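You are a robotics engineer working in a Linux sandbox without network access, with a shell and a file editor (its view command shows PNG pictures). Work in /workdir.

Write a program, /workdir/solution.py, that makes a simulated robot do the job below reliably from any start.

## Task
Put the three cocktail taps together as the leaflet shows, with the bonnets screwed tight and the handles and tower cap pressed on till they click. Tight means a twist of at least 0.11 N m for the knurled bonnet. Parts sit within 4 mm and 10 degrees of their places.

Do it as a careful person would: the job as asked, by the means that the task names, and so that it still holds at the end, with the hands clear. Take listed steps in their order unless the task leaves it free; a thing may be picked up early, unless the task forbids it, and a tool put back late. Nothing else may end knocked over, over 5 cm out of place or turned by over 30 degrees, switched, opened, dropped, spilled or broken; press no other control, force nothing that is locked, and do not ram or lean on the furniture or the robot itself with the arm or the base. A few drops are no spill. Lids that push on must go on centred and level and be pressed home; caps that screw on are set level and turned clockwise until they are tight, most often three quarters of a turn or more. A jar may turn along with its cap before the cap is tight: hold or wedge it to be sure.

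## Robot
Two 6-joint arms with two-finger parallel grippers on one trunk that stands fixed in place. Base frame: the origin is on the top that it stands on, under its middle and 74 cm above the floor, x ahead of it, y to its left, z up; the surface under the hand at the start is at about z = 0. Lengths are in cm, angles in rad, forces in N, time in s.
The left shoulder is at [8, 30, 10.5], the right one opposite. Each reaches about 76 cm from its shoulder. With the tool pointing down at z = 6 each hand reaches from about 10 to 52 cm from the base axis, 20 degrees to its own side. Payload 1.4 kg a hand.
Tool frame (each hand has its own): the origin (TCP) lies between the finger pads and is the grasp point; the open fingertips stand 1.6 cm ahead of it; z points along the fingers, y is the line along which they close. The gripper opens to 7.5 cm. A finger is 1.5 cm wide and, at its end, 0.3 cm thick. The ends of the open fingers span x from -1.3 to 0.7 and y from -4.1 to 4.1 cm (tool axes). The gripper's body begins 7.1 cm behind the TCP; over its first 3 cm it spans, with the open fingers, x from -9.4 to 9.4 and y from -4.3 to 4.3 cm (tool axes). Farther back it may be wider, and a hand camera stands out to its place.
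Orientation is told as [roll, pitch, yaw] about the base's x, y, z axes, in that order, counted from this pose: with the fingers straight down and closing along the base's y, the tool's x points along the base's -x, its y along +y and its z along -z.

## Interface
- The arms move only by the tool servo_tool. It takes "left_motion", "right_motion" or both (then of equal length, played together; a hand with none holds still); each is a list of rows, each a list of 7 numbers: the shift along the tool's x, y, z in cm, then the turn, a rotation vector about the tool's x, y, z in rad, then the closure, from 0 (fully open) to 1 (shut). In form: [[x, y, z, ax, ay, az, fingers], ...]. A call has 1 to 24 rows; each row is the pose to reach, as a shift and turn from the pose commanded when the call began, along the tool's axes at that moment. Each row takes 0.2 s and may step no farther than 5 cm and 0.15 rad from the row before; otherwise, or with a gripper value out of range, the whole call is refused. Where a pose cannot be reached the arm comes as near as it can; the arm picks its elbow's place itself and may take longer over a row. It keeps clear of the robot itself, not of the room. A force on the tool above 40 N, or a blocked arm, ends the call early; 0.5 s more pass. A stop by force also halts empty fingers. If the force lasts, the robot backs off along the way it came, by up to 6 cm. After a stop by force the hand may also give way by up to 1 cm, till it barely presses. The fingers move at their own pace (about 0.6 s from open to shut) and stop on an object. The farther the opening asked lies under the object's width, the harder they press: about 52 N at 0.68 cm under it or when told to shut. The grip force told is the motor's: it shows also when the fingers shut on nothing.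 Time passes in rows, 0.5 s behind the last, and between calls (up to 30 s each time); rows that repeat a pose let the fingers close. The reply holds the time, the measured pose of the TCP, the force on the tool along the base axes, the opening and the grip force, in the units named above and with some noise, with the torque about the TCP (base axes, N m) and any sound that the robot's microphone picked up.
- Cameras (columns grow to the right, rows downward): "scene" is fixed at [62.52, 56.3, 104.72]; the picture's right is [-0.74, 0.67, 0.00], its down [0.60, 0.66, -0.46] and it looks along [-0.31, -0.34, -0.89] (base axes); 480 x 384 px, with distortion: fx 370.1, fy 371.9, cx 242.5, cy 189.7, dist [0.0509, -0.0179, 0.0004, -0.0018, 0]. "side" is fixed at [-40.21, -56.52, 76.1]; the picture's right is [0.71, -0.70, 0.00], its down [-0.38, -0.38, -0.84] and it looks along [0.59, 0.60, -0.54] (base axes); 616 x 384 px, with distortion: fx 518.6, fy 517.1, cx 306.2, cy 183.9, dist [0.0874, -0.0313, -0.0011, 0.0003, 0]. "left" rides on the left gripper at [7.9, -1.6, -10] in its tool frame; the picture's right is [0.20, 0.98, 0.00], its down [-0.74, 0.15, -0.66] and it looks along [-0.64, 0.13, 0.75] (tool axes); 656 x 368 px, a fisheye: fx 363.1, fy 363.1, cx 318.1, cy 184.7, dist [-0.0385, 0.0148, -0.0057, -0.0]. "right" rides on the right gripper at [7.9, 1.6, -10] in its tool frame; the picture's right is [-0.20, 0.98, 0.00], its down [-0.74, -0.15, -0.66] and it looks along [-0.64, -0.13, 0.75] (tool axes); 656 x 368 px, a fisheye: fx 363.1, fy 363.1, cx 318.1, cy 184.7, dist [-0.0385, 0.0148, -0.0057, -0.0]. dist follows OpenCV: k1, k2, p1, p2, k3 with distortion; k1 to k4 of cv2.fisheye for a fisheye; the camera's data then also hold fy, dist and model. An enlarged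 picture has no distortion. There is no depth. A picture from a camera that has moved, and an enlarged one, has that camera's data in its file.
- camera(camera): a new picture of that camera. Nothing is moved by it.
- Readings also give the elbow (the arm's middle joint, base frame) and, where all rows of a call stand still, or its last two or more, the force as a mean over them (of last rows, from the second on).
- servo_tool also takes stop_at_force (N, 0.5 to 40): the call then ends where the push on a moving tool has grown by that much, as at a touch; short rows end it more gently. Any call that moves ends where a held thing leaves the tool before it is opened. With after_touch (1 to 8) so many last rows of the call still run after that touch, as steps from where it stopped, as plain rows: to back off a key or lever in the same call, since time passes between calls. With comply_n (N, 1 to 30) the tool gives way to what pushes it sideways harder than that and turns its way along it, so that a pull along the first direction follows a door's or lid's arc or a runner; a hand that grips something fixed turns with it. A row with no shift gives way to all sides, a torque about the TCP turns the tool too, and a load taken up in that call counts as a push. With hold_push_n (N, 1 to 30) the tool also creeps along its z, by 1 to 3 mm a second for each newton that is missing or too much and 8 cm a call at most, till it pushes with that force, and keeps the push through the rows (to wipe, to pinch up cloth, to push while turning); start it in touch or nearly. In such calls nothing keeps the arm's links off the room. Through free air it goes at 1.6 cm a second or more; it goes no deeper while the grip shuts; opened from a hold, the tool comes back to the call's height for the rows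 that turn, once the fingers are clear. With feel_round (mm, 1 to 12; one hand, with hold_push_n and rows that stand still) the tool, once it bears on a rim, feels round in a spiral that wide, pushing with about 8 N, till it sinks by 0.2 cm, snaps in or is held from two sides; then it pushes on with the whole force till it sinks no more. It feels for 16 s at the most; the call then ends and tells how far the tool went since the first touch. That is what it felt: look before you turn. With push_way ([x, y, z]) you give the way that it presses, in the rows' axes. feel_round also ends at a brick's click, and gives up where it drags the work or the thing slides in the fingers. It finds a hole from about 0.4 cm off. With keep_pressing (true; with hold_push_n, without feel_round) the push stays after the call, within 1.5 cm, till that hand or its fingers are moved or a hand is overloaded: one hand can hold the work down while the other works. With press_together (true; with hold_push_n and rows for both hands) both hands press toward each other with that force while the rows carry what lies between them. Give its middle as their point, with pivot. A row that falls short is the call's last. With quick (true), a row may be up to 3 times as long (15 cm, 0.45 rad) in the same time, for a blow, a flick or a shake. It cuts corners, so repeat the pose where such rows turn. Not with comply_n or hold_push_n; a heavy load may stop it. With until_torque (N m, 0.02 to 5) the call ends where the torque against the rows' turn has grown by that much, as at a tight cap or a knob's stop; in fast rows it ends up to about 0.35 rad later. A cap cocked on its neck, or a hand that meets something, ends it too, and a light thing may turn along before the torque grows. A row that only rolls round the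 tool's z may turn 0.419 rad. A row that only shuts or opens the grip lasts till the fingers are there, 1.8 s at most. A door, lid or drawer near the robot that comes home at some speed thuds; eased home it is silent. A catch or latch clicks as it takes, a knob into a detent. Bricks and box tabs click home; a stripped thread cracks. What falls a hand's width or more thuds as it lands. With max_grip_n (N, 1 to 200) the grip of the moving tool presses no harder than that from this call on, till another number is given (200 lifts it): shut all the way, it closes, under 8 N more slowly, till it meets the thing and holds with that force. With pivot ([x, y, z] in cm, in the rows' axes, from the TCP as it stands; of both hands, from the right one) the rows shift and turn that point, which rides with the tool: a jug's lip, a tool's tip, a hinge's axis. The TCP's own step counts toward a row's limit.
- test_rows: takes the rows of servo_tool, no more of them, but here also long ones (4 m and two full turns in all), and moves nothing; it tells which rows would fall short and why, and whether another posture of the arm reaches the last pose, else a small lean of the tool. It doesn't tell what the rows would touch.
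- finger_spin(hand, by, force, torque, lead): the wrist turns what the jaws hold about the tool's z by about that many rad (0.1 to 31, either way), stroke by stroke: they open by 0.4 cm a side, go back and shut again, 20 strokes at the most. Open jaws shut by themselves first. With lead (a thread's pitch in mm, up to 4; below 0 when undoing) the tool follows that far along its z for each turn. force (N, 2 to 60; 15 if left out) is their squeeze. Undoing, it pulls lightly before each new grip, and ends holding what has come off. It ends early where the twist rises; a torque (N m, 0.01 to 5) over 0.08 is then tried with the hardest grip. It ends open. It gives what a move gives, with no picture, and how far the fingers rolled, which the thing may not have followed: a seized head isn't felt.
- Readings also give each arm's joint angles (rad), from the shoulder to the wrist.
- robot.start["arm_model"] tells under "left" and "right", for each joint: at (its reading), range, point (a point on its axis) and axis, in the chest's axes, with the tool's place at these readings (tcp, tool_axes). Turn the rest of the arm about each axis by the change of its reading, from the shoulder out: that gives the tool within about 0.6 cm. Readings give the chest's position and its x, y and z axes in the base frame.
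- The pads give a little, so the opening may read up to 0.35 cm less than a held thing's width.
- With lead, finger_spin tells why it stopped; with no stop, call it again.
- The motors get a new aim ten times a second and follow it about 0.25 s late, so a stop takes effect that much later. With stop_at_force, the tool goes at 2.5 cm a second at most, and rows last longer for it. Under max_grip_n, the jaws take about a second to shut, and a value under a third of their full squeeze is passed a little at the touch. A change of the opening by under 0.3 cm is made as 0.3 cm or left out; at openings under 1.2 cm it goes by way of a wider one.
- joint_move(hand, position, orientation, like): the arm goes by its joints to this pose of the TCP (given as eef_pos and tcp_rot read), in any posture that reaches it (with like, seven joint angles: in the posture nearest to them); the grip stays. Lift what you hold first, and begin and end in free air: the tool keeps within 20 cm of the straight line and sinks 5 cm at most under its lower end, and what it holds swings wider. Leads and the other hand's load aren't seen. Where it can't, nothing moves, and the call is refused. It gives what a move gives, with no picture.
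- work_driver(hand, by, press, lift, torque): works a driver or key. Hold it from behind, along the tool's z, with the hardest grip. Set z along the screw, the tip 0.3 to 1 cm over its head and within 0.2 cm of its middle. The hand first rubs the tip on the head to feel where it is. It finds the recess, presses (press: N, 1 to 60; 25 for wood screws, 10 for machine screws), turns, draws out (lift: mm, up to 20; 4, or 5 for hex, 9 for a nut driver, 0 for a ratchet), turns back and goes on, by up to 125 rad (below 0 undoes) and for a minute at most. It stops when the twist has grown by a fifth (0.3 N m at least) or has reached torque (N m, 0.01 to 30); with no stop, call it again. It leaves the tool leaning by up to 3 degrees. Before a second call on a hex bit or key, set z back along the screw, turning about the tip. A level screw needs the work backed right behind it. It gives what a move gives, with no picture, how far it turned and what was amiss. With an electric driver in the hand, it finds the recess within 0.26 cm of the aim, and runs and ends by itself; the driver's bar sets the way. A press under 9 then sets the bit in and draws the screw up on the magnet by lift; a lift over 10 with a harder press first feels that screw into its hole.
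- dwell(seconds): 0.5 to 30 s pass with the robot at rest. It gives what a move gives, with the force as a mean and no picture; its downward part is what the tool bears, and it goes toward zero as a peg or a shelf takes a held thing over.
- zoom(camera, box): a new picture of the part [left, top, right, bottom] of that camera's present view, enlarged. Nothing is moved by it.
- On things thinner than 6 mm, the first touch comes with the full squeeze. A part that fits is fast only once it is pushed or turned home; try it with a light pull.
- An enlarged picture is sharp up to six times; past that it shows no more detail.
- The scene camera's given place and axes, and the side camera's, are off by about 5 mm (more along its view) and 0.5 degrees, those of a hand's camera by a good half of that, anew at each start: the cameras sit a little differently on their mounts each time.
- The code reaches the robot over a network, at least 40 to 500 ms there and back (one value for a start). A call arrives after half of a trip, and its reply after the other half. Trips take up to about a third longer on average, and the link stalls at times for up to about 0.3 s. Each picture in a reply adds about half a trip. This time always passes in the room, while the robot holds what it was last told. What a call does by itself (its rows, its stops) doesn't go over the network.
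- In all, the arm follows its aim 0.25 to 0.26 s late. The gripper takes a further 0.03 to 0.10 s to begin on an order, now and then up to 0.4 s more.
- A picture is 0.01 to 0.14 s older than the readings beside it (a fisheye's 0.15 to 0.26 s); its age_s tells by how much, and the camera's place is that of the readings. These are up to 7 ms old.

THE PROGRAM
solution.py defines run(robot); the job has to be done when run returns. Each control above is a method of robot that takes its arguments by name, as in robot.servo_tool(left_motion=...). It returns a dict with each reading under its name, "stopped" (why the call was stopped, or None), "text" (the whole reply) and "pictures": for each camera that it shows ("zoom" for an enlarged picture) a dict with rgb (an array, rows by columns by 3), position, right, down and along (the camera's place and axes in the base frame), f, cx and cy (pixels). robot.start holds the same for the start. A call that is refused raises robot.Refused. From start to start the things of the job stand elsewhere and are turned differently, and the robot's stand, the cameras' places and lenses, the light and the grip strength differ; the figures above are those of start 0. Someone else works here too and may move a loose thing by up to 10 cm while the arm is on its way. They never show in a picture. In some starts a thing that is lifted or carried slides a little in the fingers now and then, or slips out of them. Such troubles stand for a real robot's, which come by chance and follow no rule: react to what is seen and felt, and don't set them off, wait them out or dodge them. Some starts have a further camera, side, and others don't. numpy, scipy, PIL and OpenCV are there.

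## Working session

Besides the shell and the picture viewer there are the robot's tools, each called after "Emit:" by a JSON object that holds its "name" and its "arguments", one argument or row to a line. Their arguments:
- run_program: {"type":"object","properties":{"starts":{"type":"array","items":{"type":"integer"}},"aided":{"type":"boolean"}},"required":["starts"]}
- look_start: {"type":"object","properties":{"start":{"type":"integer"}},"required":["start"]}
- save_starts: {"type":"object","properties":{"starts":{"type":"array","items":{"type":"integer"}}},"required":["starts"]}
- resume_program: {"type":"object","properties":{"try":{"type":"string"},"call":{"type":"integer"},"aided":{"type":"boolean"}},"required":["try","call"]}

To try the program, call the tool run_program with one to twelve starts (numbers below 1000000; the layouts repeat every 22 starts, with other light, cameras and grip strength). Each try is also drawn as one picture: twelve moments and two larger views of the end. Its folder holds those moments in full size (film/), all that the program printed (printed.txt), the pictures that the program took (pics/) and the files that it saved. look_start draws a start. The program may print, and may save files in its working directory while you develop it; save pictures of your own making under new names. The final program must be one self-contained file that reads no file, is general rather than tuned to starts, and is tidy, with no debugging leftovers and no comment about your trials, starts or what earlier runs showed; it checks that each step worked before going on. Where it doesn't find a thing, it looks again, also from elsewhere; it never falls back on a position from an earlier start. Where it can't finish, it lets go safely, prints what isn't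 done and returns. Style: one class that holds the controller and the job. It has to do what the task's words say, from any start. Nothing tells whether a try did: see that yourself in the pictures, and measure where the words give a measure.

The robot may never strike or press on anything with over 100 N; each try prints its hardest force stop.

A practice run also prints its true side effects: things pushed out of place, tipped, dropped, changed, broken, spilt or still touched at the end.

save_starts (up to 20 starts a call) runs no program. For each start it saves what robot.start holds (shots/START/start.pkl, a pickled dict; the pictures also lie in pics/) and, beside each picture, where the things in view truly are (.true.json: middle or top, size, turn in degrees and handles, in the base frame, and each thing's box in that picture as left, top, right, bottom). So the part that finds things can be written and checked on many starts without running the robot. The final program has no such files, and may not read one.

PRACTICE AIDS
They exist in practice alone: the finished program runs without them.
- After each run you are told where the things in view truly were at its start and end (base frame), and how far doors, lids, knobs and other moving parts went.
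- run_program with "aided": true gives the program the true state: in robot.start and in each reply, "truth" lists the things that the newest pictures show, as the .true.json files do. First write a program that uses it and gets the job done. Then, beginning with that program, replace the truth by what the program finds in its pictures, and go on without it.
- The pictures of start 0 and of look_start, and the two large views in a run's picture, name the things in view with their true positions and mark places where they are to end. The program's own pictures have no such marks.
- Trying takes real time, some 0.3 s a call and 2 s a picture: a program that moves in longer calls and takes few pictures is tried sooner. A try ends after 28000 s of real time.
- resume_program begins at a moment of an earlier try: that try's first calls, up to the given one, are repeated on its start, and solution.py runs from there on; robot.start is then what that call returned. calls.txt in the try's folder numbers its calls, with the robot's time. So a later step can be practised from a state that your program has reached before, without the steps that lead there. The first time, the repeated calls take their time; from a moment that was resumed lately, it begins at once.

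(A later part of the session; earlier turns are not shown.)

```bash
cd /workdir && cat src/a_geom.py src/b_vision.py
```

```text
"""Assembles three cocktail taps on their tower, in the order of the leaflet.

Lengths are in cm, angles in rad unless a name says otherwise. Poses are 4 x 4 matrices.
The world frame stands on the table under the tower's column: x to the tower's back,
y to its left, z up. Things are found by fitting the edges of their shapes to pictures.
"""
from itertools import permutations, product
from types import SimpleNamespace as Record

import cv2
import numpy as np
from numpy.linalg import inv, norm
from scipy.ndimage import maximum_filter
from scipy.optimize import least_squares
from scipy.sparse import csr_matrix
from scipy.sparse.csgraph import dijkstra
from scipy.spatial import ConvexHull, KDTree
from scipy.spatial.distance import cdist
from scipy.spatial.transform import Rotation

X, Y, Z = np.eye(3)
DEG = np.pi / 180


def altered(record, **changes):
    return Record(**{**vars(record), **changes})


# ---------------------------------------------------------------- poses

def shift(x=0.0, y=0.0, z=0.0):
    M = np.eye(4)
    M[:3, 3] = x, y, z
    return M


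def turn(axis, angle):
    """Turn about coordinate axis 0, 1 or 2; the angle may be an array."""
    angle = np.asarray(angle, float)
    M = np.broadcast_to(np.eye(4), angle.shape + (4, 4)).copy()
    i, j = (axis + 1) % 3, (axis + 2) % 3
    M[..., i, i] = M[..., j, j] = np.cos(angle)
    M[..., j, i] = np.sin(angle)
    M[..., i, j] = -np.sin(angle)
    return M


def twist(v):
    """Pose of a shift and a rotation vector."""
    M = shift(*v[:3])
    M[:3, :3] = cv2.Rodrigues(np.array(v[3:], float))[0]
    return M


def untwist(M):
    return np.concatenate([M[..., :3, 3], Rotation.from_matrix(M[..., :3, :3]).as_rotvec()], -1)


def apply(M, points):
    return np.asarray(points, float) @ M[:3, :3].T + M[:3, 3]


def heading(M):
    return np.arctan2(M[1, 0], M[0, 0]) if abs(M[2, 2]) > 0.7 else np.arctan2(M[1, 2], M[0, 2])


def levelled(M, z):
    """The upright pose at height z that is nearest to M."""
    return shift(M[0, 3], M[1, 3], z) @ turn(2, heading(M))


def pointing(tilt, yaw):
    """Tool axes that point down and lean forward by tilt, facing yaw (both in degrees)."""
    return turn(2, np.multiply(yaw, DEG)) @ turn(1, np.pi - np.multiply(tilt, DEG))


def aimed(a, b):
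    """A pose at point a whose z points at b."""
    d = np.subtract(b, a)
    return shift(*a) @ turn(2, np.arctan2(d[1], d[0])) @ turn(1, np.arccos(d[2] / norm(d)))


def line(A, B, step=0.5, angle=0.04):
    """Poses on the straight way from A to B, both included."""
    v = untwist(inv(A) @ B)
    n = max(1, int(np.ceil(max(norm(v[:3]) / step, norm(v[3:]) / angle))))
    return np.array([A @ twist(v * k / n) for k in range(n + 1)])


# ---------------------------------------------------------------- arm

SIDE = {"left": 1, "right": -1}
SHOULDER, UPPER_ARM, FOREARM, WRIST, TOOL = (2.0, 0.0, 10.5), 26.40, 25.22, 7.39, (4.35, 0.0, 16.67)
LIMITS = np.array([[-2.0, -1.535, 0.1, -1.29, -1.53, -2.055], [2.0, 2.05, 2.81, 1.775, 1.53, 2.055]])
LEVERS = np.array([45.0, 45.0, 35.0, 25.0, 20.0, 14.0])     # how far each joint's turn moves the hand
STIFFNESS = np.array([200.0, 200.0, 200.0, 10.0, 10.0, 10.0])     # N m per rad that a joint lags
# An arm's flaws: shift and turn of its foot, offsets of joints two to six, sag of joints two to five per N m.
USUAL_FLAWS = np.r_[[0.0] * 11, 0.06 * DEG, 0.12 * DEG, 0.4 * DEG, 0.5 * DEG]
FLAW_SPREAD = np.r_[1.5, 1.5, 0.8, 0.015, 0.015, 0.05, [0.04] * 5, 0.05 * DEG, 0.08 * DEG, 0.2 * DEG, 0.3 * DEG]


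def chain(q):
    """Frames of the six joints and the tool, in the arm's own frame, for joint angles q."""
    q = np.asarray(q)
    links = (np.eye(4), shift(*SHOULDER), shift(z=UPPER_ARM), shift(z=FOREARM), shift(z=WRIST), np.eye(4))
    frames = [np.eye(4)]
    for i, (link, axis) in enumerate(zip(links, (2, 1, 1, 1, 0, 2))):
        frames.append(frames[-1] @ link @ turn(axis, q[..., i]))
    return frames[1:] + [frames[-1] @ shift(*TOOL)]


def solve_joints(M):
    """Joint angles for tool poses in the arm's own frame; NaN where they are too far."""
    R = M[..., :3, :3]
    wrist = M[..., :3, 3] - R @ TOOL
    swing = np.arctan2(wrist[..., 1], wrist[..., 0])
    R = turn(2, -swing)[..., :3, :3] @ R
    pitch = np.arctan2(-R[..., 0, 2], -R[..., 2, 2]) + np.pi
    r = np.hypot(wrist[..., 0], wrist[..., 1]) - SHOULDER[0] - WRIST * np.sin(pitch)
    z = wrist[..., 2] - SHOULDER[2] - WRIST * np.cos(pitch)
    c = (r * r + z * z - UPPER_ARM ** 2 - FOREARM ** 2) / (2 * UPPER_ARM * FOREARM)
    elbow = np.arccos(np.where(np.abs(c) <= 1, c, np.nan))
    lift = np.arctan2(r, z) - np.arctan2(FOREARM * np.sin(elbow), UPPER_ARM + FOREARM * np.cos(elbow))
    return np.stack([swing, lift, elbow, pitch - lift - elbow, -np.arcsin(np.clip(R[..., 1, 2], -1, 1)),
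                     np.arctan2(R[..., 1, 0], R[..., 1, 1])], -1)


def spaced(path, step):
    """Postures along a path of postures, at most a step apart."""
    return np.vstack([np.linspace(a, b, 1 + int(norm((b - a) * LEVERS) / step), endpoint=False)
                      for a, b in zip(path, path[1:])] + [path[-1]])


def cheapest_way(q, toll, free):
    """The cheapest free way from the first of some postures to the second, from neighbour to neighbour."""
    lengths, others = KDTree(q * LEVERS).query(q * LEVERS, min(len(q), 24))
    costs = (lengths ** 1.2 * (toll[:, None] + toll[others])).ravel()
    graph = csr_matrix((costs, others.ravel(), np.arange(len(q) + 1) * others.shape[1]), (len(q),) * 2)
    graph, tried = graph.maximum(graph.T), set()
    while len(tried) < len(q):
        total, onward = dijkstra(graph, indices=1, return_predecessors=True)
        if total[0] > 1e9:
            break
        way = [0]
        while way[-1] != 1:
            way.append(onward[way[-1]])
        new = set(zip(way, way[1:])) - tried
        tried |= new
        stuck = [(i, j) for i, j in new if not free(q[[i, j]])]
        if not stuck:
            return q[way]
        for i, j in stuck:
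            graph[i, j] = graph[j, i] = 2e9
    return None


def near_any(q, postures):
    """Which of the postures q lie close to any of some others."""
    return (norm((q[..., None, :] - np.reshape(postures, (-1, 6))) * LEVERS, axis=-1) < 3).any(-1)


def gravity_torques(q):
    """What the links' weight asks of joints two to five (N m)."""
    F = chain(q)
    at = [f[..., :3, 3] for f in F]
    masses = ((1, (at[1] + at[2]) / 2, 1.3), (2, (at[2] + at[3]) / 2, 1.0), (3, at[4], 0.4),
              (4, (F[6] @ [-3.5, 0, -12, 1])[..., :3], 1.05))
    return np.stack([sum((F[i][..., :3, axis] * np.cross(c - at[i], -0.098 * m * Z)).sum(-1)
                         for j, c, m in masses if j >= i)
                     for i, axis in ((1, 1), (2, 1), (3, 1), (4, 0))], -1)


def read_pose(reply, hand):
    """The tool's pose as read, in the arm's own frame."""
    M = shift(*(np.array(reply[hand + "_eef_pos"]) - [6, 30 * SIDE[hand], 0]))
    M[:3, :3] = Rotation.from_euler("xyz", reply[hand + "_tcp_rot"]).as_matrix() @ np.diag([-1.0, 1.0, -1.0])
    return M


def hand_balls(hand, width):
    """Balls (x, y, z, radius) in the tool frame that make up the gripper."""
    finger = [(x, y, z, r) for xs, y, z, r in (
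        ((0.3, -0.45), 0.15, 1.4, 0.2), ((0.2, -0.5, -1.2), 0.22, 0.6, 0.3), ((0.1, -1, -2.1), 0.35, -0.7, 0.42),
        ((-0.1, -1.7, -3.3), 0.75, -2.2, 0.7), ((-0.4, -2.3, -4.4), 1.25, -3.8, 1.0),
        ((-0.6, -3.2, -6, -8.5), 1.4, -5.5, 1.2)) for x in xs]
    s = -SIDE[hand]
    return np.array([(x, k * (y + width / 2), z, r) for k in (1, -1) for x, y, z, r in finger]
                    + [(x, y, -7.4, 1.65) for x in (-8.4, -6.5, -4.5, -2.6, -0.7) for y in (-2.9, 0, 2.9)]
                    + [(-4.35, 0, z, 3.1) for z in (-10.5, -13, -15.5, -18)]
                    + [(x, s * x / 5, -12, 0.9) for x in (-0.5, 1.5, 3.5, 5.5)] + [(8.35, s * 1.6, -10.9, 1.7)])


FINGER_BALLS = 36
LINK_BALLS = {1: [(0, 0, z, 4.0) for z in (18, 22, 26)],
              2: [(-2, 0, z, 4.5) for z in (4, 9, 14, 19)],
              3: [(0, 0, 0, 3.6), (-4.5, 0, 2.5, 3.0), (-6.0, 0, WRIST, 3.4)]}
# The robot itself keeps these balls about its hand off these capsules (end, end, radius) about its stand.
GUARD = np.vstack([np.linspace((*a, r), (*b, r), 4) * [1, k, 1, 1] for k in (1, -1) for a, b, r in (
    ((0.1, 3.8, 1.2), (0.2, 6.0, -6.2), 1.05), ((-1.4, 3.4, -1.2), (-7.7, 5.3, -6.6), 1.85))]
    + [(9.0, y, z, 1.2) for y in (-1.9, 1.9) for z in (-8.4, -11.2)])
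STAND = [((6.3, 22.3, 3.3), (6.3, 37.4, 3.3), 3.5), ((6, 30, 9), (6, 30, 10.3), 5.9), ((0, 0, 0), (0, 0, 1.3), 5.6),
         ((1.1, 0, 7), (-25, 0, 66), 2.0)]


def leeway(hand, q):
    """How much nearer to its stand the robot lets a hand come from each posture."""
    tool = shift(6, 30 * SIDE[hand]) @ chain(q)[6]
    middles = GUARD[:, :3] @ np.swapaxes(tool[:, :3, :3], 1, 2) + tool[:, None, :3, 3]
    middles[..., 1] = np.abs(middles[..., 1])
    gaps = []
    for a, b, radius in STAND:
        along, off = np.subtract(b, a), middles - a
        gaps.append(norm(off - np.clip(off @ along / (along @ along), 0, 1)[..., None] * along, axis=2) - radius)
    return (np.min(gaps, 0) - GUARD[:, 3]).min(1)


# ---------------------------------------------------------------- convex solids, as rows (normal, offset)

def block(lo, hi):
    return np.c_[np.vstack([np.eye(3), -np.eye(3)]), np.r_[hi, -np.array(lo)]]


def cone(r0, z0, r1, z1, n=12):
    t = np.arange(n) * 2 * np.pi / n
    slope = (r1 - r0) / (z1 - z0)
    sides = np.c_[np.cos(t), np.sin(t), np.tile([-slope, r0 * np.cos(np.pi / n) - slope * z0], (n, 1))]
    return np.vstack([sides / np.hypot(1, slope), [0, 0, 1, z1], [0, 0, -1, -z0]])


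def moved(M, solids):
    return [np.c_[S[:, :3] @ M[:3, :3].T, S[:, 3] + S[:, :3] @ M[:3, :3].T @ M[:3, 3]] for S in solids]


def rod(a, b, r, n=10):
    return moved(aimed(a, b), [cone(r, 0, r, norm(np.subtract(b, a)), n)])[0]


def distance(points, solids):
    """How far each point is from the nearest solid, or a little less."""
    S = np.vstack(solids)
    first = np.cumsum([0] + [len(s) for s in solids[:-1]])
    return np.maximum.reduceat(points @ S[:, :3].T - S[:, 3], first, 1).min(1)


def hidden(points, eye, solids, slack=0.04):
    """Which points lie behind a solid, seen from eye."""
    if not solids:
        return np.zeros(len(points), bool)
    S = np.vstack(solids)
    first = np.cumsum([0] + [len(s) for s in solids[:-1]])
    along = (eye - points) @ S[:, :3].T
    t = (S[:, 3] - slack - points @ S[:, :3].T) / np.where(np.abs(along) < 1e-9, 1e-9, along)
    enter = np.maximum.reduceat(np.where(along < -1e-9, t, 0), first, 1)
    leave = np.minimum.reduceat(np.where(along >= -1e-9, t, 1), first, 1)
    return (np.maximum(enter, 0) < np.minimum(leave, 1)).any(1)


# ---------------------------------------------------------------- shapes and their edges

def shape(solids=(), lines=(), soft=(), rings=(), cones=(), paint=()):
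    """lines: (a, b); soft: lines that look sharp only from afar; rings: (middle, axis, r, the normals (outward,
    along) of the two faces that meet there); cones, seen by their outline: (a, b, ra, rb); paint: (colour, point)."""
    return Record(solids=list(solids), lines=list(lines), soft=list(soft), rings=list(rings), cones=list(cones),
                  paint=list(paint), disc=None, pitch=0)


def joined(*parts):
    """One shape of several (pose, shape)."""
    whole = shape()
    for M, s in parts:
        whole.solids += moved(M, s.solids)
        whole.lines += [apply(M, ends) for ends in s.lines]
        whole.rings += [(apply(M, c), M[:3, :3] @ axis, *rest) for c, axis, *rest in s.rings]
        whole.cones += [(apply(M, a), apply(M, b), ra, rb) for a, b, ra, rb in s.cones]
        whole.paint += [(colour, apply(M, p)) for colour, p in s.paint]
    return whole


def lathe(profile, paint=()):
    """A shape turned about z. Its profile of (r, z) runs up the outside and in over the top."""
    profile = np.array(profile, float)
    normals = np.diff(profile, axis=0)[:, ::-1] * [1, -1]
    normals /= norm(normals, axis=1, keepdims=True)
    rising = [(a, b) for a, b in zip(profile, profile[1:]) if b[1] > a[1]]
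    return shape(solids=[cone(*a, *b) for a, b in rising],
                 rings=[(Z * z, Z, r, (m, n)) for (r, z), m, n in zip(profile[1:], normals, normals[1:]) if m @ n < 0.87],
                 cones=[(Z * a[1], Z * b[1], a[0], b[0]) for a, b in rising], paint=paint)


def ring(middle, r):
    return middle, Z, r, ((0, 1), (0, 1))


def frame(x0, x1, y0, y1, z):
    corners = [(x0, y0, z), (x1, y0, z), (x1, y1, z), (x0, y1, z)]
    return list(zip(corners, corners[1:] + corners[:1]))


def walls(a, b, thickness, height):
    """The four walls of a box that reaches a and b from its middle."""
    return [block((x, -b, 0), (x + thickness, b, height)) for x in (a - thickness, -a)] \
        + [block((-a, y, 0), (a, y + thickness, height)) for y in (b - thickness, -b)]


def rounded(lo, hi, r):
    """A block with rounded edges."""
    B = block(lo, hi)
    bevels = [np.r_[B[i, :3] + B[j, :3], B[i, 3] + B[j, 3] - 0.6 * r] * 0.5 ** 0.5
              for i in range(6) for j in range(i) if i % 3 != j % 3]
    corners = list(product(*zip(np.add(lo, r), np.subtract(hi, r))))
    return shape(solids=[np.vstack([B] + bevels)],
                 cones=[(a, b, r, r) for a, b in product(corners, corners)
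                        if a < b and np.not_equal(a, b).sum() == 1])


def edges(s, eye, step):
    """Points along the shape's edges and outlines as seen from eye, and their directions."""
    lines = np.reshape(s.lines + (s.soft if norm(eye) > 45 else []), (-1, 2, 3))
    if s.cones:
        a, b, ra, rb = (np.array(v, float).reshape(len(v), -1) for v in zip(*s.cones))
        length = norm(b - a, axis=1, keepdims=True)
        d = (b - a) / length
        height = ((eye - a) * d).sum(1, keepdims=True)
        u = eye - a - height * d
        far = norm(u, axis=1, keepdims=True) + 1e-9
        c = (ra + (rb - ra) * height / length) / far
        for k in (1, -1):
            w = (c * u + k * np.sqrt(np.maximum(1 - c * c, 0)) * np.cross(d, u)) / far
            lines = np.vstack([lines, np.stack([a + ra * w, b + rb * w], 1)[np.abs(c[:, 0]) < 0.98]])

    def spread(lengths):
        n = np.maximum(np.round(lengths / step), 1).astype(int)
        i = np.repeat(np.arange(len(n)), n)
        return i, ((np.arange(len(i)) - (np.cumsum(n) - n)[i] + 0.5) / n[i])[:, None]

    d = lines[:, 1] - lines[:, 0]
    i, t = spread(norm(d, axis=1))
    points, ways = lines[i, 0] + t * d[i], d[i]
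    if s.rings:
        middle, axis, r, faces = (np.array(v, float) for v in zip(*s.rings))
        u = np.cross(axis, Y)
        u /= norm(u, axis=1, keepdims=True)
        i, t = spread(2 * np.pi * r)
        out = np.cos(2 * np.pi * t) * u[i] + np.sin(2 * np.pi * t) * np.cross(axis, u)[i]
        rim = middle[i] + r[i, None] * out
        facing = (faces[i] @ np.stack([out, axis[i]], 1) @ (eye - rim)[..., None]).max((1, 2)) > 0
        points, ways = np.vstack([points, rim[facing]]), np.vstack([ways, np.cross(axis[i], out)[facing]])
    return points, ways / norm(ways, axis=1, keepdims=True)


def hull(s, step):
    """Points all over the shape."""
    return np.vstack([edges(s, eye, step)[0] for eye in ((50, 0, 40), (0, -50, -40))] + [c[:2] for c in s.cones])


def toppled(s, angle):
    """The pose of a shape that is tipped over by an angle and lies on the table."""
    return shift(z=-apply(turn(1, angle), hull(s, 0.2))[:, 2].min()) @ turn(1, angle)


# ---------------------------------------------------------------- pictures

def make_view(picture):
    """A pinhole picture with the camera's pose in the base frame."""
    C = shift(*picture["position"])
    C[:3, :3] = Rotation.from_matrix(np.array([picture[k] for k in ("right", "down", "along")]).T).as_matrix()
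    rgb = cv2.GaussianBlur(np.ascontiguousarray(picture["rgb"]).astype(np.float32), (0, 0), 0.6)
    return Record(rgb=rgb, tone=np.sqrt(rgb + 4), f=picture["f"], middle=np.array([picture["cx"], picture["cy"]]),
                  size=np.array(rgb.shape[1::-1]), pose=C, screens=[], maps={})


def project(view, points):
    return view.middle + view.f * points[..., :2] / np.maximum(points[..., 2:], 1e-3)


def shows(view, points):
    """Which points of the world show in a view."""
    Q = apply(inv(view.pose), points)
    uv = project(view, Q)
    ok = (Q[:, 2] > 5) & ((uv > 0) & (uv < view.size)).all(1)
    ok[ok] = ~hidden(points[ok], view.pose[:3, 3], view.screens)
    return ok


def outline(s, M, view, spacing, clip=True):
    """The shape's edge points that show in the view: in its own frame, in the camera's,
    in pixels, and their normals in the picture."""
    N = inv(view.pose) @ M
    eye = inv(N)[:3, 3]
    P, D = edges(s, eye, spacing * norm(eye) / view.f)
    Q = apply(N, P)
    uv = project(view, Q)
    ok = Q[:, 2] > 2
    if clip:
        ok &= ((uv > 3) & (uv < view.size - 4)).all(1)
    ok[ok] = ~hidden(P[ok], eye, s.solids + moved(inv(M), view.screens))
    tangent = project(view, Q[ok] + 0.01 * D[ok] @ N[:3, :3].T) - uv[ok]
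    tangent /= norm(tangent, axis=1, keepdims=True) + 1e-12
    return P[ok], Q[ok], uv[ok], tangent[:, ::-1] * [1, -1]


def edge_peaks(view, uv, normal, reach):
    """Offsets along the normals at which the picture has edges, and their weights."""
    k = np.arange(-reach - 1, reach + 1.01, 0.5)
    across = uv[:, None] + k[None, :, None] * normal[:, None]
    profile = 0
    for t in range(-2, 3):
        at = (across + t * (normal[:, ::-1] * [1, -1])[:, None]).astype(np.float32)
        profile = profile + cv2.remap(view.tone, at, None, cv2.INTER_LINEAR, borderMode=cv2.BORDER_REPLICATE) / 5
    slope = norm(profile[:, 2:] - profile[:, :-2], axis=2)
    a, b, c = slope[:, :-2], slope[:, 1:-1], slope[:, 2:]
    peak = (b > a) & (b >= c) & (b > 0.12)
    offset = k[2:-2] + 0.25 * (a - c) / np.where(peak, a - 2 * b + c, -1e9)
    return offset, np.where(peak, b * b / (b * b + 0.25), 0)


def fit(s, M, views, spread, widths=(6, 3, 1.5, 0.8), pivot=np.eye(4), expected=None):
    """Moves a shape from pose M till its edges lie on those of the pictures. spread tells how far it may
    shift and turn about the pivot, from M or from where it is expected. Gives the pose, the share of
    the edges that was found, and how firmly the pictures fix the pose (an information matrix)."""
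    prior = np.diag(np.square(2.0 / np.array(spread)))
    origin = inv((M if expected is None else expected) @ pivot)
    for width in widths:
        rows = []
        for view in views:
            P, Q, uv, normal = outline(s, M, view, 5)
            if len(P):
                g = view.f / Q[:, 2:] * np.c_[normal, -(normal * Q[:, :2]).sum(1) / Q[:, 2]]
                g = g @ (inv(view.pose) @ M @ pivot)[:3, :3]
                rows.append((np.c_[g, np.cross(apply(inv(pivot), P), g)],
                             *edge_peaks(view, uv, normal, int(3 * width + 2))))
        if sum(len(r[0]) for r in rows) < 12:
            return Record(pose=M, match=0.0, info=np.zeros((6, 6)), count=0)
        J, offset, weight = (np.vstack(v) for v in zip(*rows))
        so_far, x = untwist(origin @ M @ pivot), np.zeros(6)
        for _ in range(8):
            near = weight * np.exp(-0.5 * ((offset - (J @ x)[:, None]) / width) ** 2)
            total = near.sum(1)
            found = total / (total + 0.15)
            info = J.T @ (J * found[:, None])
            x = np.linalg.solve(info + prior * width,
                                J.T @ ((near * offset).sum(1) / (total + 0.15)) - width * prior @ so_far)
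        M = M @ pivot @ twist(x) @ inv(pivot)
    return Record(pose=M, match=found.mean(), info=info / 4, count=len(found))


def edge_maps(view, radius):
    """For eight directions, how much more than usual an edge runs that way within radius of each pixel."""
    if "edges" not in view.maps:
        gx, gy = (cv2.Sobel(view.tone, -1, *d) / 8 for d in ((1, 0), (0, 1)))
        xx, xy, yy = (cv2.GaussianBlur(v.sum(2), (0, 0), 1) for v in (gx * gx, gx * gy, gy * gy))
        across = [xx * np.cos(a) ** 2 + xy * np.sin(2 * a) + yy * np.sin(a) ** 2 for a in np.arange(8) * np.pi / 8]
        view.maps["edges"] = [np.maximum(v - 4 * (xx + yy - v), 0) / (xx + yy + 0.12) for v in across]
    if radius not in view.maps:
        disc = cv2.getStructuringElement(cv2.MORPH_ELLIPSE, (2 * radius + 1,) * 2)
        maps = np.array([cv2.GaussianBlur(cv2.dilate(m, disc), (0, 0), 0.5 * radius + 0.3)
                         for m in view.maps["edges"]])
        usual = cv2.blur(maps.mean(0), (8 * radius + 9,) * 2)
        view.maps[radius] = np.pad(maps - usual, ((0, 0), (1, 1), (1, 1))).astype(np.float16)
    return view.maps[radius]


def colour_map(view, colour):
    """How much each pixel looks like the colour, from 0 to 1."""
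    if "hues" not in view.maps:
        rgb = view.rgb + 6
        light = rgb.sum(2)
        grey = np.median((rgb / light[..., None])[::4, ::4].reshape(-1, 3), 0)
        r, g, b = np.moveaxis(rgb / np.clip(grey, (0.32, 0.32, 0.26), (0.41, 0.345, 0.35)), 2, 0)
        small = cv2.resize(light / 3, None, fx=0.125, fy=0.125, interpolation=cv2.INTER_AREA)
        around = cv2.resize(cv2.medianBlur(small.clip(0, 255).astype(np.uint8), 41), light.shape[::-1]) + 1.0
        view.maps["hues"] = (r - b) / (r + b), (r - g) / (r + g), light / 3 / around
    if colour not in view.maps:
        warm, red, bright = view.maps["hues"]

        def rise(v, lo, hi):
            return np.clip((v - lo) / (hi - lo), 0, 1)

        view.maps[colour] = np.pad({
            "brass": lambda: rise(warm, 0.12, 0.3) * rise(red, 0.24, 0.16) * rise(red, -0.04, 0.02),
            "wood": lambda: rise(warm, 0.08, 0.18) * rise(red, 0.02, 0.07) * rise(red, 0.3, 0.22),
            "red": lambda: rise(red, 0.3, 0.4),
            "orange": lambda: rise(warm, 0.3, 0.45) * rise(red, 0.1, 0.16) * rise(red, 0.4, 0.32),
            "brown": lambda: rise(warm, 0.08, 0.16) * rise(red, 0.03, 0.08) * rise(bright, 0.9, 0.55),
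            "green": lambda: rise(red, -0.12, -0.22),
            "dark": lambda: rise(bright, 0.85, 0.6) * rise(warm, 0.25, 0.15),
            "white": lambda: rise(bright, 1.15, 1.4) * rise(warm, 0.2, 0.1)}[colour](), 1)
    return view.maps[colour]


def pixels(view, points, offsets):
    """Rows and columns, in a map with a border, of camera points shifted by each of the offsets."""
    uv = project(view, points + (offsets @ view.pose[:3, :3])[:, None])
    uv = np.clip(uv + 1.5, 0, view.size + 1).astype(int)
    return uv[..., 1], uv[..., 0]


def painted(s, M, view, offsets=np.zeros((1, 3))):
    """How well the picture has the shape's colours at pose M shifted by each of the offsets."""
    if not s.paint:
        return np.zeros(len(offsets))
    colours, P = (np.array(v) for v in zip(*s.paint))
    N = inv(view.pose) @ M
    shown = ~hidden(P, inv(N)[:3, 3], s.solids + moved(inv(M), view.screens), 0.25)
    kinds = set(colours[shown])
    return sum((colour_map(view, c)[pixels(view, apply(N, P[shown & (colours == c)]), offsets)].mean(1)
                for c in kinds), np.zeros(len(offsets))) / max(len(kinds), 1)


def scores(s, M, views, offsets, step):
    """How well the shape fits the pictures at pose M shifted by each of the offsets, which lie step apart."""
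    total = np.zeros(len(offsets))
    for view in views:
        P, Q, _, normal = outline(s, M, view, 5, clip=False)
        if len(P) < 6:
            continue
        few = slice(None, None, 1 + len(P) // 200)
        radius = int(2 ** np.clip(np.round(np.log2(0.5 * step * view.f / norm(Q.mean(0)))), 0, 4))
        way = np.round(np.arctan2(normal[few, 1], normal[few, 0]) / (np.pi / 8)).astype(int) % 8
        total += edge_maps(view, radius)[(way, *pixels(view, Q[few], offsets))].mean(1, dtype=np.float32)
        total += 0.3 * painted(s, M, view, offsets)
    return total


def square(half, step):
    steps = np.arange(-round(half / step), round(half / step) + 1) * step
    return np.array([(x, y, 0.0) for x in steps for y in steps])


def search(s, poses, views, offsets, step, count=1, apart=3.0, allowed=None, mark=0 * X):
    """The best places of a shape, shifted from any of the poses by any of the offsets: (score, place, pose)."""
    table = np.array([scores(s, M, views, offsets, step) for M in poses])
    places = np.array([apply(M, mark) + offsets for M in poses])
    if allowed:
        table[~allowed(places.reshape(-1, 3)).reshape(table.shape)] = -9
    found = []
    while len(found) < count and table.max() > -9:
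        i, j = np.unravel_index(table.argmax(), table.shape)
        found.append((table[i, j], shift(*offsets[j]) @ poses[i], poses[i]))
        table[norm(places - places[i, j], axis=2) < apart] = -9
    return found


def evidence(seen):
    return (seen.match - 0.45) * seen.count


def judged(s, seen, view):
    """A fit with how well its colours agree and how much of the shape shows."""
    whole = len(outline(s, seen.pose, altered(view, screens=[]), 5, clip=False)[0])
    return altered(seen, paint=painted(s, seen.pose, view)[0], share=seen.count / max(whole, 1), view=view)


def track(s, poses, view, reach, spread, pivot, level=False, roll=0):
    """Fits a shape that lies within reach of one of the poses, the likeliest first, shifted level or across the view.
    A row of bars also fits some bars off, and a disc however it is turned: that is tried by up to roll degrees."""
    ray = (poses[0] @ pivot)[:3, 3] - view.pose[:3, 3]
    scale = view.f / norm(ray)
    step = max(reach / 14, 3 / scale)
    offsets = square(reach, step)
    if not level:
        across = np.cross(ray, view.pose[:3, 0])
        offsets = offsets[:, :2] @ [v / norm(v) for v in (across, np.cross(ray, across))]
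    starts = search(s, poses, [view], offsets, step, 3, 2.5 * step) + [(0, pose, pose) for pose in poses[:4]]
    widths = np.geomspace(0.9 * step * scale, 0.9, 6)
    seen = max((fit(s, M, [view], spread, widths, pivot, pose) for _, M, pose in starts), key=evidence)
    twins = [shift(y=k * s.pitch) for k in range(-3, 4) if s.pitch]
    if s.disc is not None and roll:
        twins, pivot = [s.disc @ turn(2, a * DEG) @ inv(s.disc) for a in range(-roll, roll + 1, 4)], s.disc
    seen = max((fit(s, seen.pose @ twin, [view], [0.15] * 3 + [0.02, 0.03, 0.05],
                    np.geomspace(0.06 * scale + 1, 0.9, 4), pivot) for twin in twins), key=evidence, default=seen)
    return judged(s, seen, view)
```

```bash
cd /workdir && cat src/c_shapes.py
```

```text
# ---------------------------------------------------------------- the things

def fingers(width):
    """The gripper's fingers in the tool frame."""
    tip, corner = ($t0x, 0, $t0z), ($b0x, 0, $b0z)
    back = [($a0x, $a0y, $a0z), ($a1x, $a1y, $a1z), ($a2x, $a2y, $a2z)]
    slant = [($b1x, $b1y, $b1z), ($b2x, $b2y, $b2z)]
    pieces = ([tip, corner, *back[:2], slant[0], (0.45, 0, -0.7), (-0.6, 0.15, 1.5), (-2.4, 0.05, -0.6)],
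              [*back[1:], slant[1], (0.45, 0, -0.7), (-2.4, 0.05, -0.6), (0.4, 0.4, -6), (0.4, 2.4, -6),
               (-7, 0.6, -6), (-7, 2.3, -6)])
    finger = shape(solids=[ConvexHull(p).equations * [1, 1, 1, -1] for p in pieces],
                   lines=[(tip, corner), (tip, back[0]), back[:2], back[1:], slant])
    hand = joined(*[(np.diag([1, k, 1, 1]) @ shift(y=width / 2), finger) for k in (1, -1)])
    hand.solids.append(block((-9.7, -6.3, -12), (1.1, 6.3, -6.0)))
    return hand


FINGERTIPS = edges(fingers(0), Z, 0.15)[0]
TAPS = (7.8, 0.0, -7.8)
NECK_X, NECK_Z, SLOT_X, SLOT_Z, COLUMN_Z, SEAT_X, PLATE_Z = $fx, 19.4, $sx, $sz, $colz, $seatx, 0.6
BADGES, FLAT, ROUND = ("red", "orange", "green"), ("tray", "grate"), ("cap", "lever", "bush", "bonnet", "handle")
RACK_ROW = (7.0, 0.0, -7.0)


def tower_shape():
    top = [(-4.8, y, 18.5) for y in (-9.8, -5.5, -2.5, 2.5, 5.5, 9.8)]
    sides = [(x, y, 16.6) for x in (-6.6, -3.0) for y in (-10, -5, -3, 3, 5, 10)]
    column = [(2.6 * np.cos(a), 2.6 * np.sin(a), z) for a in np.arange(6) * 60 * DEG for z in (4, 10)]
    body = shape(
        solids=[cone($cr, 0, $cr, COLUMN_Z, 20), block((-3.2, -1.6, 15), (-1, 1.6, 18.4))]
        + moved(shift(SEAT_X), walls(5.08, 12.59, 0.4, $seatz)),
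        lines=frame(SEAT_X - $seata, SEAT_X + $seata, -$seatb, $seatb, $seatz),
        rings=[ring(Z * COLUMN_Z, $cr), ring(Z * COLUMN_Z, $cri), ring(Z * $footz, $fr)]
        + [ring((x, y, PLATE_Z), 0.48) for x in ($wx0, $wx1) for y in ($wy, -$wy)],
        cones=[(Z * 2, Z * 19.9, $cr, $cr)],
        paint=[("brass", p) for p in top + sides + column]
        + [("dark", (x, y, PLATE_Z)) for x in (-15, -9, 1) for y in (-10, -5, 5, 10)])
    tap = shape(
        solids=[block((SLOT_X - $sw, -$sl, 18), (SLOT_X + $sw, $sl, SLOT_Z)),
                rod((NECK_X, 0, 16.5), (NECK_X, 0, NECK_Z), $fro, 12), rod((-6.5, 0, 16.4), (-11.4, 0, 16.4), 1.2),
                rod((-6.5, 0, 16.4), (-7.7, 0, 16.4), 1.6), rod((-11.2, 0, 16.4), (-12.5, 0, 15.3), 0.9, 6),
                rod((-12.6, 0, 15.6), (-13.07, 0, 12.3), 0.55, 8)],
        lines=frame(SLOT_X - $hw, SLOT_X + $hw, -$hl, $hl, SLOT_Z)
        + frame(SLOT_X - $sw, SLOT_X + $sw, -$sl, $sl, SLOT_Z),
        rings=[ring((NECK_X, 0, NECK_Z), r) for r in ($fro, $fri)],
        cones=[((NECK_X, 0, 17.7), (NECK_X, 0, NECK_Z - 0.1), $fro, $fro),
               (($sp0x, 0, 14.4), ($sp1x, 0, 12.6), $sp0r, $sp0r)])
    bar = rounded(($bx0, -$by, $bz0), ($bx1, $by, $bz1), $br)
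    plate = rounded(($px0, -$py, $pz0), ($px1, $py, PLATE_Z), $pr)
    return joined(*[(np.eye(4), s) for s in (body, bar, plate)], *[(shift(y=y), tap) for y in TAPS])


def badge_shape(colour):
    disc = lathe([(0, -$dt), ($dr, -$dt), ($dr, $dt), (0, $dt)],
                 [(colour, (x, y, z)) for x, y in ((1.5, 0), (-1.5, 0), (1.2, 1.2), (-1.2, -1.2)) for z in (0.4, -0.4)])
    tab = shape(solids=[block((-0.25, -$tabw, 0), (0.25, $tabw, 1.7))],
                lines=[((x, y, 0.2), (x, y, 1.6)) for x in (-0.25, 0.25) for y in (-$tabw, $tabw)]
                + frame(-$tabt, $tabt, -$tabb, $tabb, $tabz))
    middle = shift(z=$dz) @ turn(1, np.pi / 2)
    return altered(joined((middle, disc), (np.eye(4), tab)), disc=middle)


def rack_shape():
    board = shape(solids=[block((-$rx0, -$ry, 0), ($rx1, $ry, 1.4))],
                  lines=frame(-$rx0, $rx1, -$ry, $ry, 1.4) + frame(-$rx2, $rx3, -$ry2, $ry2, 0),
                  paint=[("wood", (x, y, 1.4)) for x in (-6, -2.7, 2.7, 6) for y in (-9.5, -3.5, 3.5, 9.5)])
    holder = shape(solids=[block((-0.75, -1.45, 1.4), (0.75, 1.45, $holdz))])
    return joined((np.eye(4), board), *[(shift(y=y), holder) for y in RACK_ROW])


def tray_shape():
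    a, b, h = $traya, $trayb, 2.2

    def sides(a, b, z):
        return [((x, 0.6 - b, z), (x, b - 0.6, z)) for x in (a, -a)] + [((0.6 - a, y, z), (a - 0.6, y, z)) for y in (b, -b)]

    return shape(solids=[block((-a, -b, 0), (a, b, 0.15)), *walls(a, b, 0.15, h)],
                 lines=sides($rima, $rimb, h) + sides(a, b, $trayl),
                 soft=frame(-$trayc, $trayc, -$trayd, $trayd, 0.15))


def grate_shape():
    a, b, h = $ga, $gb, $gh
    bars = shape(solids=[block((-a, -b, 0.8), (a, b, h))]
                 + [block((x - 0.2, -b, 0), (x + 0.2, b, h)) for x in (a - 0.2, 0.2 - a)],
                 lines=frame(-a, a, -b, b, h) + [((x, -b, 0), (x, b, 0)) for x in (a, -a)]
                 + [((-3.5, y + d, h), (3.5, y + d, h)) for y in np.linspace(-$gs, $gs, 18) for d in ($gw, -$gw)],
                 paint=[("dark", (x, y, h)) for x in (-3, 0, 3) for y in np.linspace(-10.5, 10.5, 8)])
    tab = rounded((-$gta, -$gtb, h), ($gta, $gtb, $gtz), 0.1)
    return altered(joined((np.eye(4), bars), (shift(y=$gty), tab), (shift(y=-$gty), tab)), pitch=2 * $gs / 17)


def band(colour, r, *heights):
    """Paint all round a turned shape."""
    return [(colour, (r * np.cos(a), r * np.sin(a), z)) for a in np.arange(6) * 60 * DEG for z in heights]


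def leaflet_shape():
    corners = [(0, -21, 0.3), (0, 21, 0.3), (14.85, 21, 26), (14.85, -21, 26)]
    return shape(solids=[ConvexHull(corners + [(17, 21, 0), (17, -21, 0)]).equations * [1, 1, 1, -1]],
                 lines=zip(corners, corners[1:] + corners[:1]),
                 paint=[("white", (14.85 * k, y, 0.4 + 25.7 * k)) for k in (0.03, 0.5, 0.97) for y in (-20, -9, 9, 20)])


SHAPES = {
    "leaflet": leaflet_shape(),
    "tower": tower_shape(), "rack": rack_shape(), "tray": tray_shape(), "grate": grate_shape(),
    **{colour: badge_shape(colour) for colour in BADGES},
    "cap": lathe([(0, 0), ($c0r, 0), ($c0r, $c0z), ($c1r, $c0z), ($c1r, $c1z), ($c2r, $c2z), (0.5, $c3z), (0, $c3z)],
                 band("brass", 1.7, 2.7) + band("brass", 2.7, 1.4)),
    "lever": lathe([(0, 0), ($l0r, 0), ($l1r, $l1z), ($l1r, $l2z), ($l2r, $l3z), ($l2r, $l4z), ($l3r, 4.6), (0, 4.6)]),
    "bush": lathe([(0, 0), ($ur, 0), ($ur3, $uz), ($ur2, $uH), ($uh, $uH), ($uh, 0.9)],
                  [("white", (x, y, 1.0)) for x in (-0.5, 0.5) for y in (-0.5, 0.5)]),
    "bonnet": lathe([(0, 0), ($nr, 0), ($nr, $nz), ($nr2, 2.2), ($nh, 2.2), ($nh, 2.0)], [("dark", Z * 2.2)]),
    "handle": lathe([(0, 0), ($h0r, 0), ($h0r, $h0z), ($h1r, $h0z), ($h2r, $h2z), ($h3r, $h3z), ($h4r, $h4z),
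                     ($h5r, $h5z), (0.3, 8.2), (0, 8.2)], band("brown", 1.1, 4.5, 6, 7.2)),
}
SHAPES["stocked rack"] = joined((np.eye(4), SHAPES["rack"]), *[
    (shift(x, y, 1.4), altered(SHAPES[kind], paint=[])) for y in RACK_ROW
    for x, kind in ((0, "red"), (5.2, "handle"))])
HULLS = {kind: hull(s, 1.5) for kind, s in SHAPES.items()}
BOUNDS = {kind: np.percentile(hull(s, 0.2), (0, 100), axis=0) + [[-0.5], [0.5]] for kind, s in SHAPES.items()}
# How a thing may lie once it has fallen, and how high the tops are on which it may land.
RESTS = {kind: [toppled(SHAPES[kind], a * DEG) for a in angles] for kind, angles in {
    "tray": (0,), "grate": (0,), "cap": (0, 90, 180), "bonnet": (0, 90, 180), "bush": (0, 90), "lever": (0, 94.4),
    "handle": (0, 86.6), **dict.fromkeys(BADGES, (0, 90))}.items()}
TOPS = {"tower": PLATE_Z, "rack": 1.4, "tray": 0.15, "grate": 1.5}
# What a fit has to reach to count: the share of its edges found, its colours, and the share of it that shows.
PROOF = {"leaflet": (0.72, 0.4, 0.5), "stocked rack": (0.68, 0.35, 0.55), "grate": (0.7, 0, 0.45),
         "tray": (0.66, 0, 0.6), "cap": (0.65, 0.5, 0.45), "bush": (0.6, 0.5, 0.7), "bonnet": (0.52, 0, 0.75),
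         "lever": (0.5, 0, 0.5), "handle": (0.6, 0, 0.5), **dict.fromkeys(BADGES, (0.55, 0.3, 0.5))}
# The things on the table, the most striking first, and the score from which a place is worth a closer look.
LIKELY = {"leaflet": 0.4, "stocked rack": 0.38, "grate": 0.42, "tray": 0.42, "cap": 0.42, "bush": 0.55, "bonnet": 0.25}
RANK = {kind: i for i, kind in enumerate(LIKELY)}
TABLE = np.array([[-38.0, -52.0], [32.0, 58.0]])       # the top about the tower; walls stand behind and to the left
SPOTS = np.mgrid[TABLE[0, 0]:TABLE[1, 0] + 1:2, TABLE[0, 1]:TABLE[1, 1] + 1:2, 0:1][..., 0].transpose(1, 2, 0)


def thing_at(kind, pose):
    return Record(kind=kind, pose=pose, lost=pose is None, fell=False, tumbled=False, placed=False, done=False)


def is_round(kind, pose):
    """Whether a thing at a pose is the same however it is turned on the table."""
    return kind in ROUND and abs(pose[2, 2]) > 0.7


def alike(kind, pose):
    """The poses at which a thing lies as it does at the given one."""
    poses = pose @ turn(2, np.arange(0, 360, 10 if kind in ROUND else 180) * DEG)
    if kind == "bush" and pose[2, 2] < 0.7:
        return np.vstack([poses, poses @ shift(z=1) @ turn(1, np.pi)])
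    return poses[:1] if kind in BADGES and pose[2, 2] > 0.7 else poses


def covers(thing, points):
    """Which points lie within the outline of a thing, seen from above."""
    back = inv(levelled(thing.pose, 0))
    outer, local = apply(back @ thing.pose, HULLS[thing.kind])[:, :2], apply(back, points)[:, :2]
    return ((local > outer.min(0) - 0.5) & (local < outer.max(0) + 0.5)).all(1)


def propped(kind, pose, out, rise, overhang=0.0):
    """The pose of a lying thing once that side of it which lies toward out rests on something."""
    flat = levelled(pose, 0)
    points = apply(inv(flat) @ pose, HULLS[kind])
    hinge = out * (points @ out).min() + Z * points[:, 2].min()
    slope = np.arctan(rise / (np.ptp(points @ out) - overhang))
    return flat @ twist(np.r_[hinge, np.cross(out, Z) * slope]) @ shift(*-hinge) @ inv(flat) @ pose


def middle_of(kind, pose):
    return apply(pose, BOUNDS[kind].mean(0))


def pushes(kind, pose):
    """Where and which way a thing can be pushed along."""
    if kind in FLAT:
        return [(apply(pose, spot), levelled(pose, 0)[:3, :3] @ way) for spot, way in PARTS[kind].faces]
    points = apply(pose, hull(SHAPES[kind], 0.3))
    foot = np.r_[middle_of(kind, pose)[:2], points[:, 2].min() + 0.2]
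    ways = turn(2, heading(pose) + np.arange(12) * 30 * DEG)[:, :3, :3]
    return [(foot + R[:, 0] * local[np.abs(local[:, 1]) < 1, 0].min(), R[:, 0]) for R in ways
            for local in [(points - foot) @ R]]


def pushed(kind, pose, spot, way, far):
    """The pose of a thing once a spot on it is pushed so far."""
    middle = shift(*middle_of(kind, pose))
    lever = np.cross(spot - middle[:3, 3], way)[2] / GYRATION
    return middle @ twist(np.r_[way, 0, 0, lever / GYRATION] * far / (1 + lever ** 2)) @ inv(middle) @ pose


def holds(spot, width, tilts, best, yaws=(0,), bite=0.1, floor=0.12, margin=2.2, cost=0.0, out=0 * X):
    """Ways to hold a thing, with the fingers reaching past a spot on it by bite, but no lower than floor.
    out leads away from the thing where it is held by a wall."""
    ways = []
    for tilt, yaw in product(tilts, yaws):
        pose = shift(*spot) @ pointing(tilt, yaw) @ shift(-np.clip(tilt / 100, -0.3, 0.15), 0, bite - 1.6)
        lowest = apply(pose, [(0.6, 0, 1.6), (-0.65, 0, 1.5), (-1.3, 0, 0.7)])[:, 2].min()
        ways.append(Record(pose=shift(z=max(floor - lowest, 0)) @ pose, width=width, opening=min(width + margin, 7.5),
                           cost=cost + 0.03 * abs(tilt - best), out=out))
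    return ways


def rescue(kind, height, width, yaws=(0, 180), margin=2.2):
    """Ways to pick up a thing that has fallen over, at a height on its axis."""
    return [altered(hold, pose=inv(rest) @ hold.pose) for rest in RESTS[kind][1:] for spot in [apply(rest, height * Z)]
            for hold in holds(spot, width, range(-50, 55, 10), 0, yaws, min(spot[2], 1.2), 0.08, margin)]


def both_sides(ways):
    return ways + [altered(hold, pose=turn(2, np.pi) @ hold.pose, out=-hold.out) for hold in ways]


def faces(spots, normal, thickness):
    """Where a wall, and its like at the other side of a thing, can be pushed: (spot, way)."""
    return [(np.multiply(spot, (k, k, 1)) - way * thickness / 2, way)
            for spot in spots for k in (1, -1) for way in (normal, -normal)]


def part(holds, squeeze, depth, lift, rescue=(), aside=0.0, faces=(), click=False):
    """depth: how far it goes in. lift: how far it is raised to be carried. aside: how far beside its place
    it is set down, to be pushed there."""
    return Record(holds=holds, squeeze=squeeze, depth=depth, lift=lift, rescue=list(rescue), aside=aside, faces=faces,
                  click=click)


GYRATION = 7.0      # how far from their middle the friction of the tray and the grate acts
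LOW, STEEP = range(-30, 50, 10), (-40, -30, -20, -10, 0, 10, *range(20, 55, 5), 60, 70)
PARTS = {
    "tray": part(both_sides(holds((0, 11.87, 0), 0.35, LOW, 10, (0, 180), floor=0.65, cost=0.5, out=Y)
                            + [hold for y in (0, -8, 8) for hold in holds(
                                (4.37, y, 0), 0.35, LOW, 10, (90, -90), floor=0.65, cost=abs(y) / 5, out=X)]),
                 200, 0.63, 3.0, aside=3.7,
                 faces=faces([(4.35, y, 1.15) for y in (0, -3, 3, -9, 9)], X, 0.3) + faces([(0, 11.85, 1.15)], Y, 0.3)),
    "grate": part(both_sides(holds((0, 11, 1.85), 1.05, LOW, 15, (0, 180), floor=1.7, out=Y)), 200, 1.8, 3.0, aside=4.0,
                  faces=faces([(0, 11, 2.1)], Y, 1.04) + faces([(0, 11, 2.1)], X, 2.4)),
    "cap": part(holds(0.9 * Z, 5.4, STEEP, 20), 60, 0.95, 3.0, rescue("cap", 1.5, 5.4), click=True),
    "lever": part(holds(2.4 * Z, 0.8, range(15, 80, 5), 25, bite=0.3), 40, 1.6, 3.6, rescue("lever", 2.9, 0.8)),
    "bush": part(holds(0.38 * Z, 1.9, STEEP, 25), 25, 3.0, 4.4, rescue("bush", 0.65, 1.9)),
    "bonnet": part(holds(0.4 * Z, 2.9, STEEP, 25), 40, 3.3, 4.9, rescue("bonnet", 1.0, 2.9)),
    "handle": part(holds(5.2 * Z, 2.36, range(25, 75, 5), 35, bite=0.6), 60, 1.5, 4.0, rescue("handle", 5.8, 2.36),
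                   click=True),
    **dict.fromkeys(BADGES, part(
        holds(3.6 * Z, 0.62, range(25, 75, 5), 35, (90, -90))
        + [altered(hold, pose=shift(z=-0.9) @ hold.pose)
           for hold in holds(4.0 * Z, 5.0, range(25, 95, 5), 35, (0, 180), 1.4, margin=1.3)],
        40, 1.4, 3.6, rescue("red", 4.0, 5.0, (0, 30, -30, 180, 150, -150), 1.6)))}

# The leaflet's steps, each a list of parts with their places.
TAP_PARTS = {"lever": 17.8, "bush": 19.4, "bonnet": 19.1, "handle": 20.9}
THREAD = 0.5        # how far a bonnet sinks as it is screwed down
STROKE_STEP = 7.5 * DEG
STEPS = [[("tray", shift(SEAT_X, 0, PLATE_Z))], [("grate", shift(SEAT_X, 0, 1.0))], [("cap", shift(z=19.0))],
         [(colour, shift(SLOT_X, y, 18.6)) for colour, y in zip(BADGES, TAPS)]] \
    + [[(kind, shift(NECK_X, y, z)) for y in taps] for taps in (TAPS[:1], TAPS[1:]) for kind, z in TAP_PARTS.items()]
```

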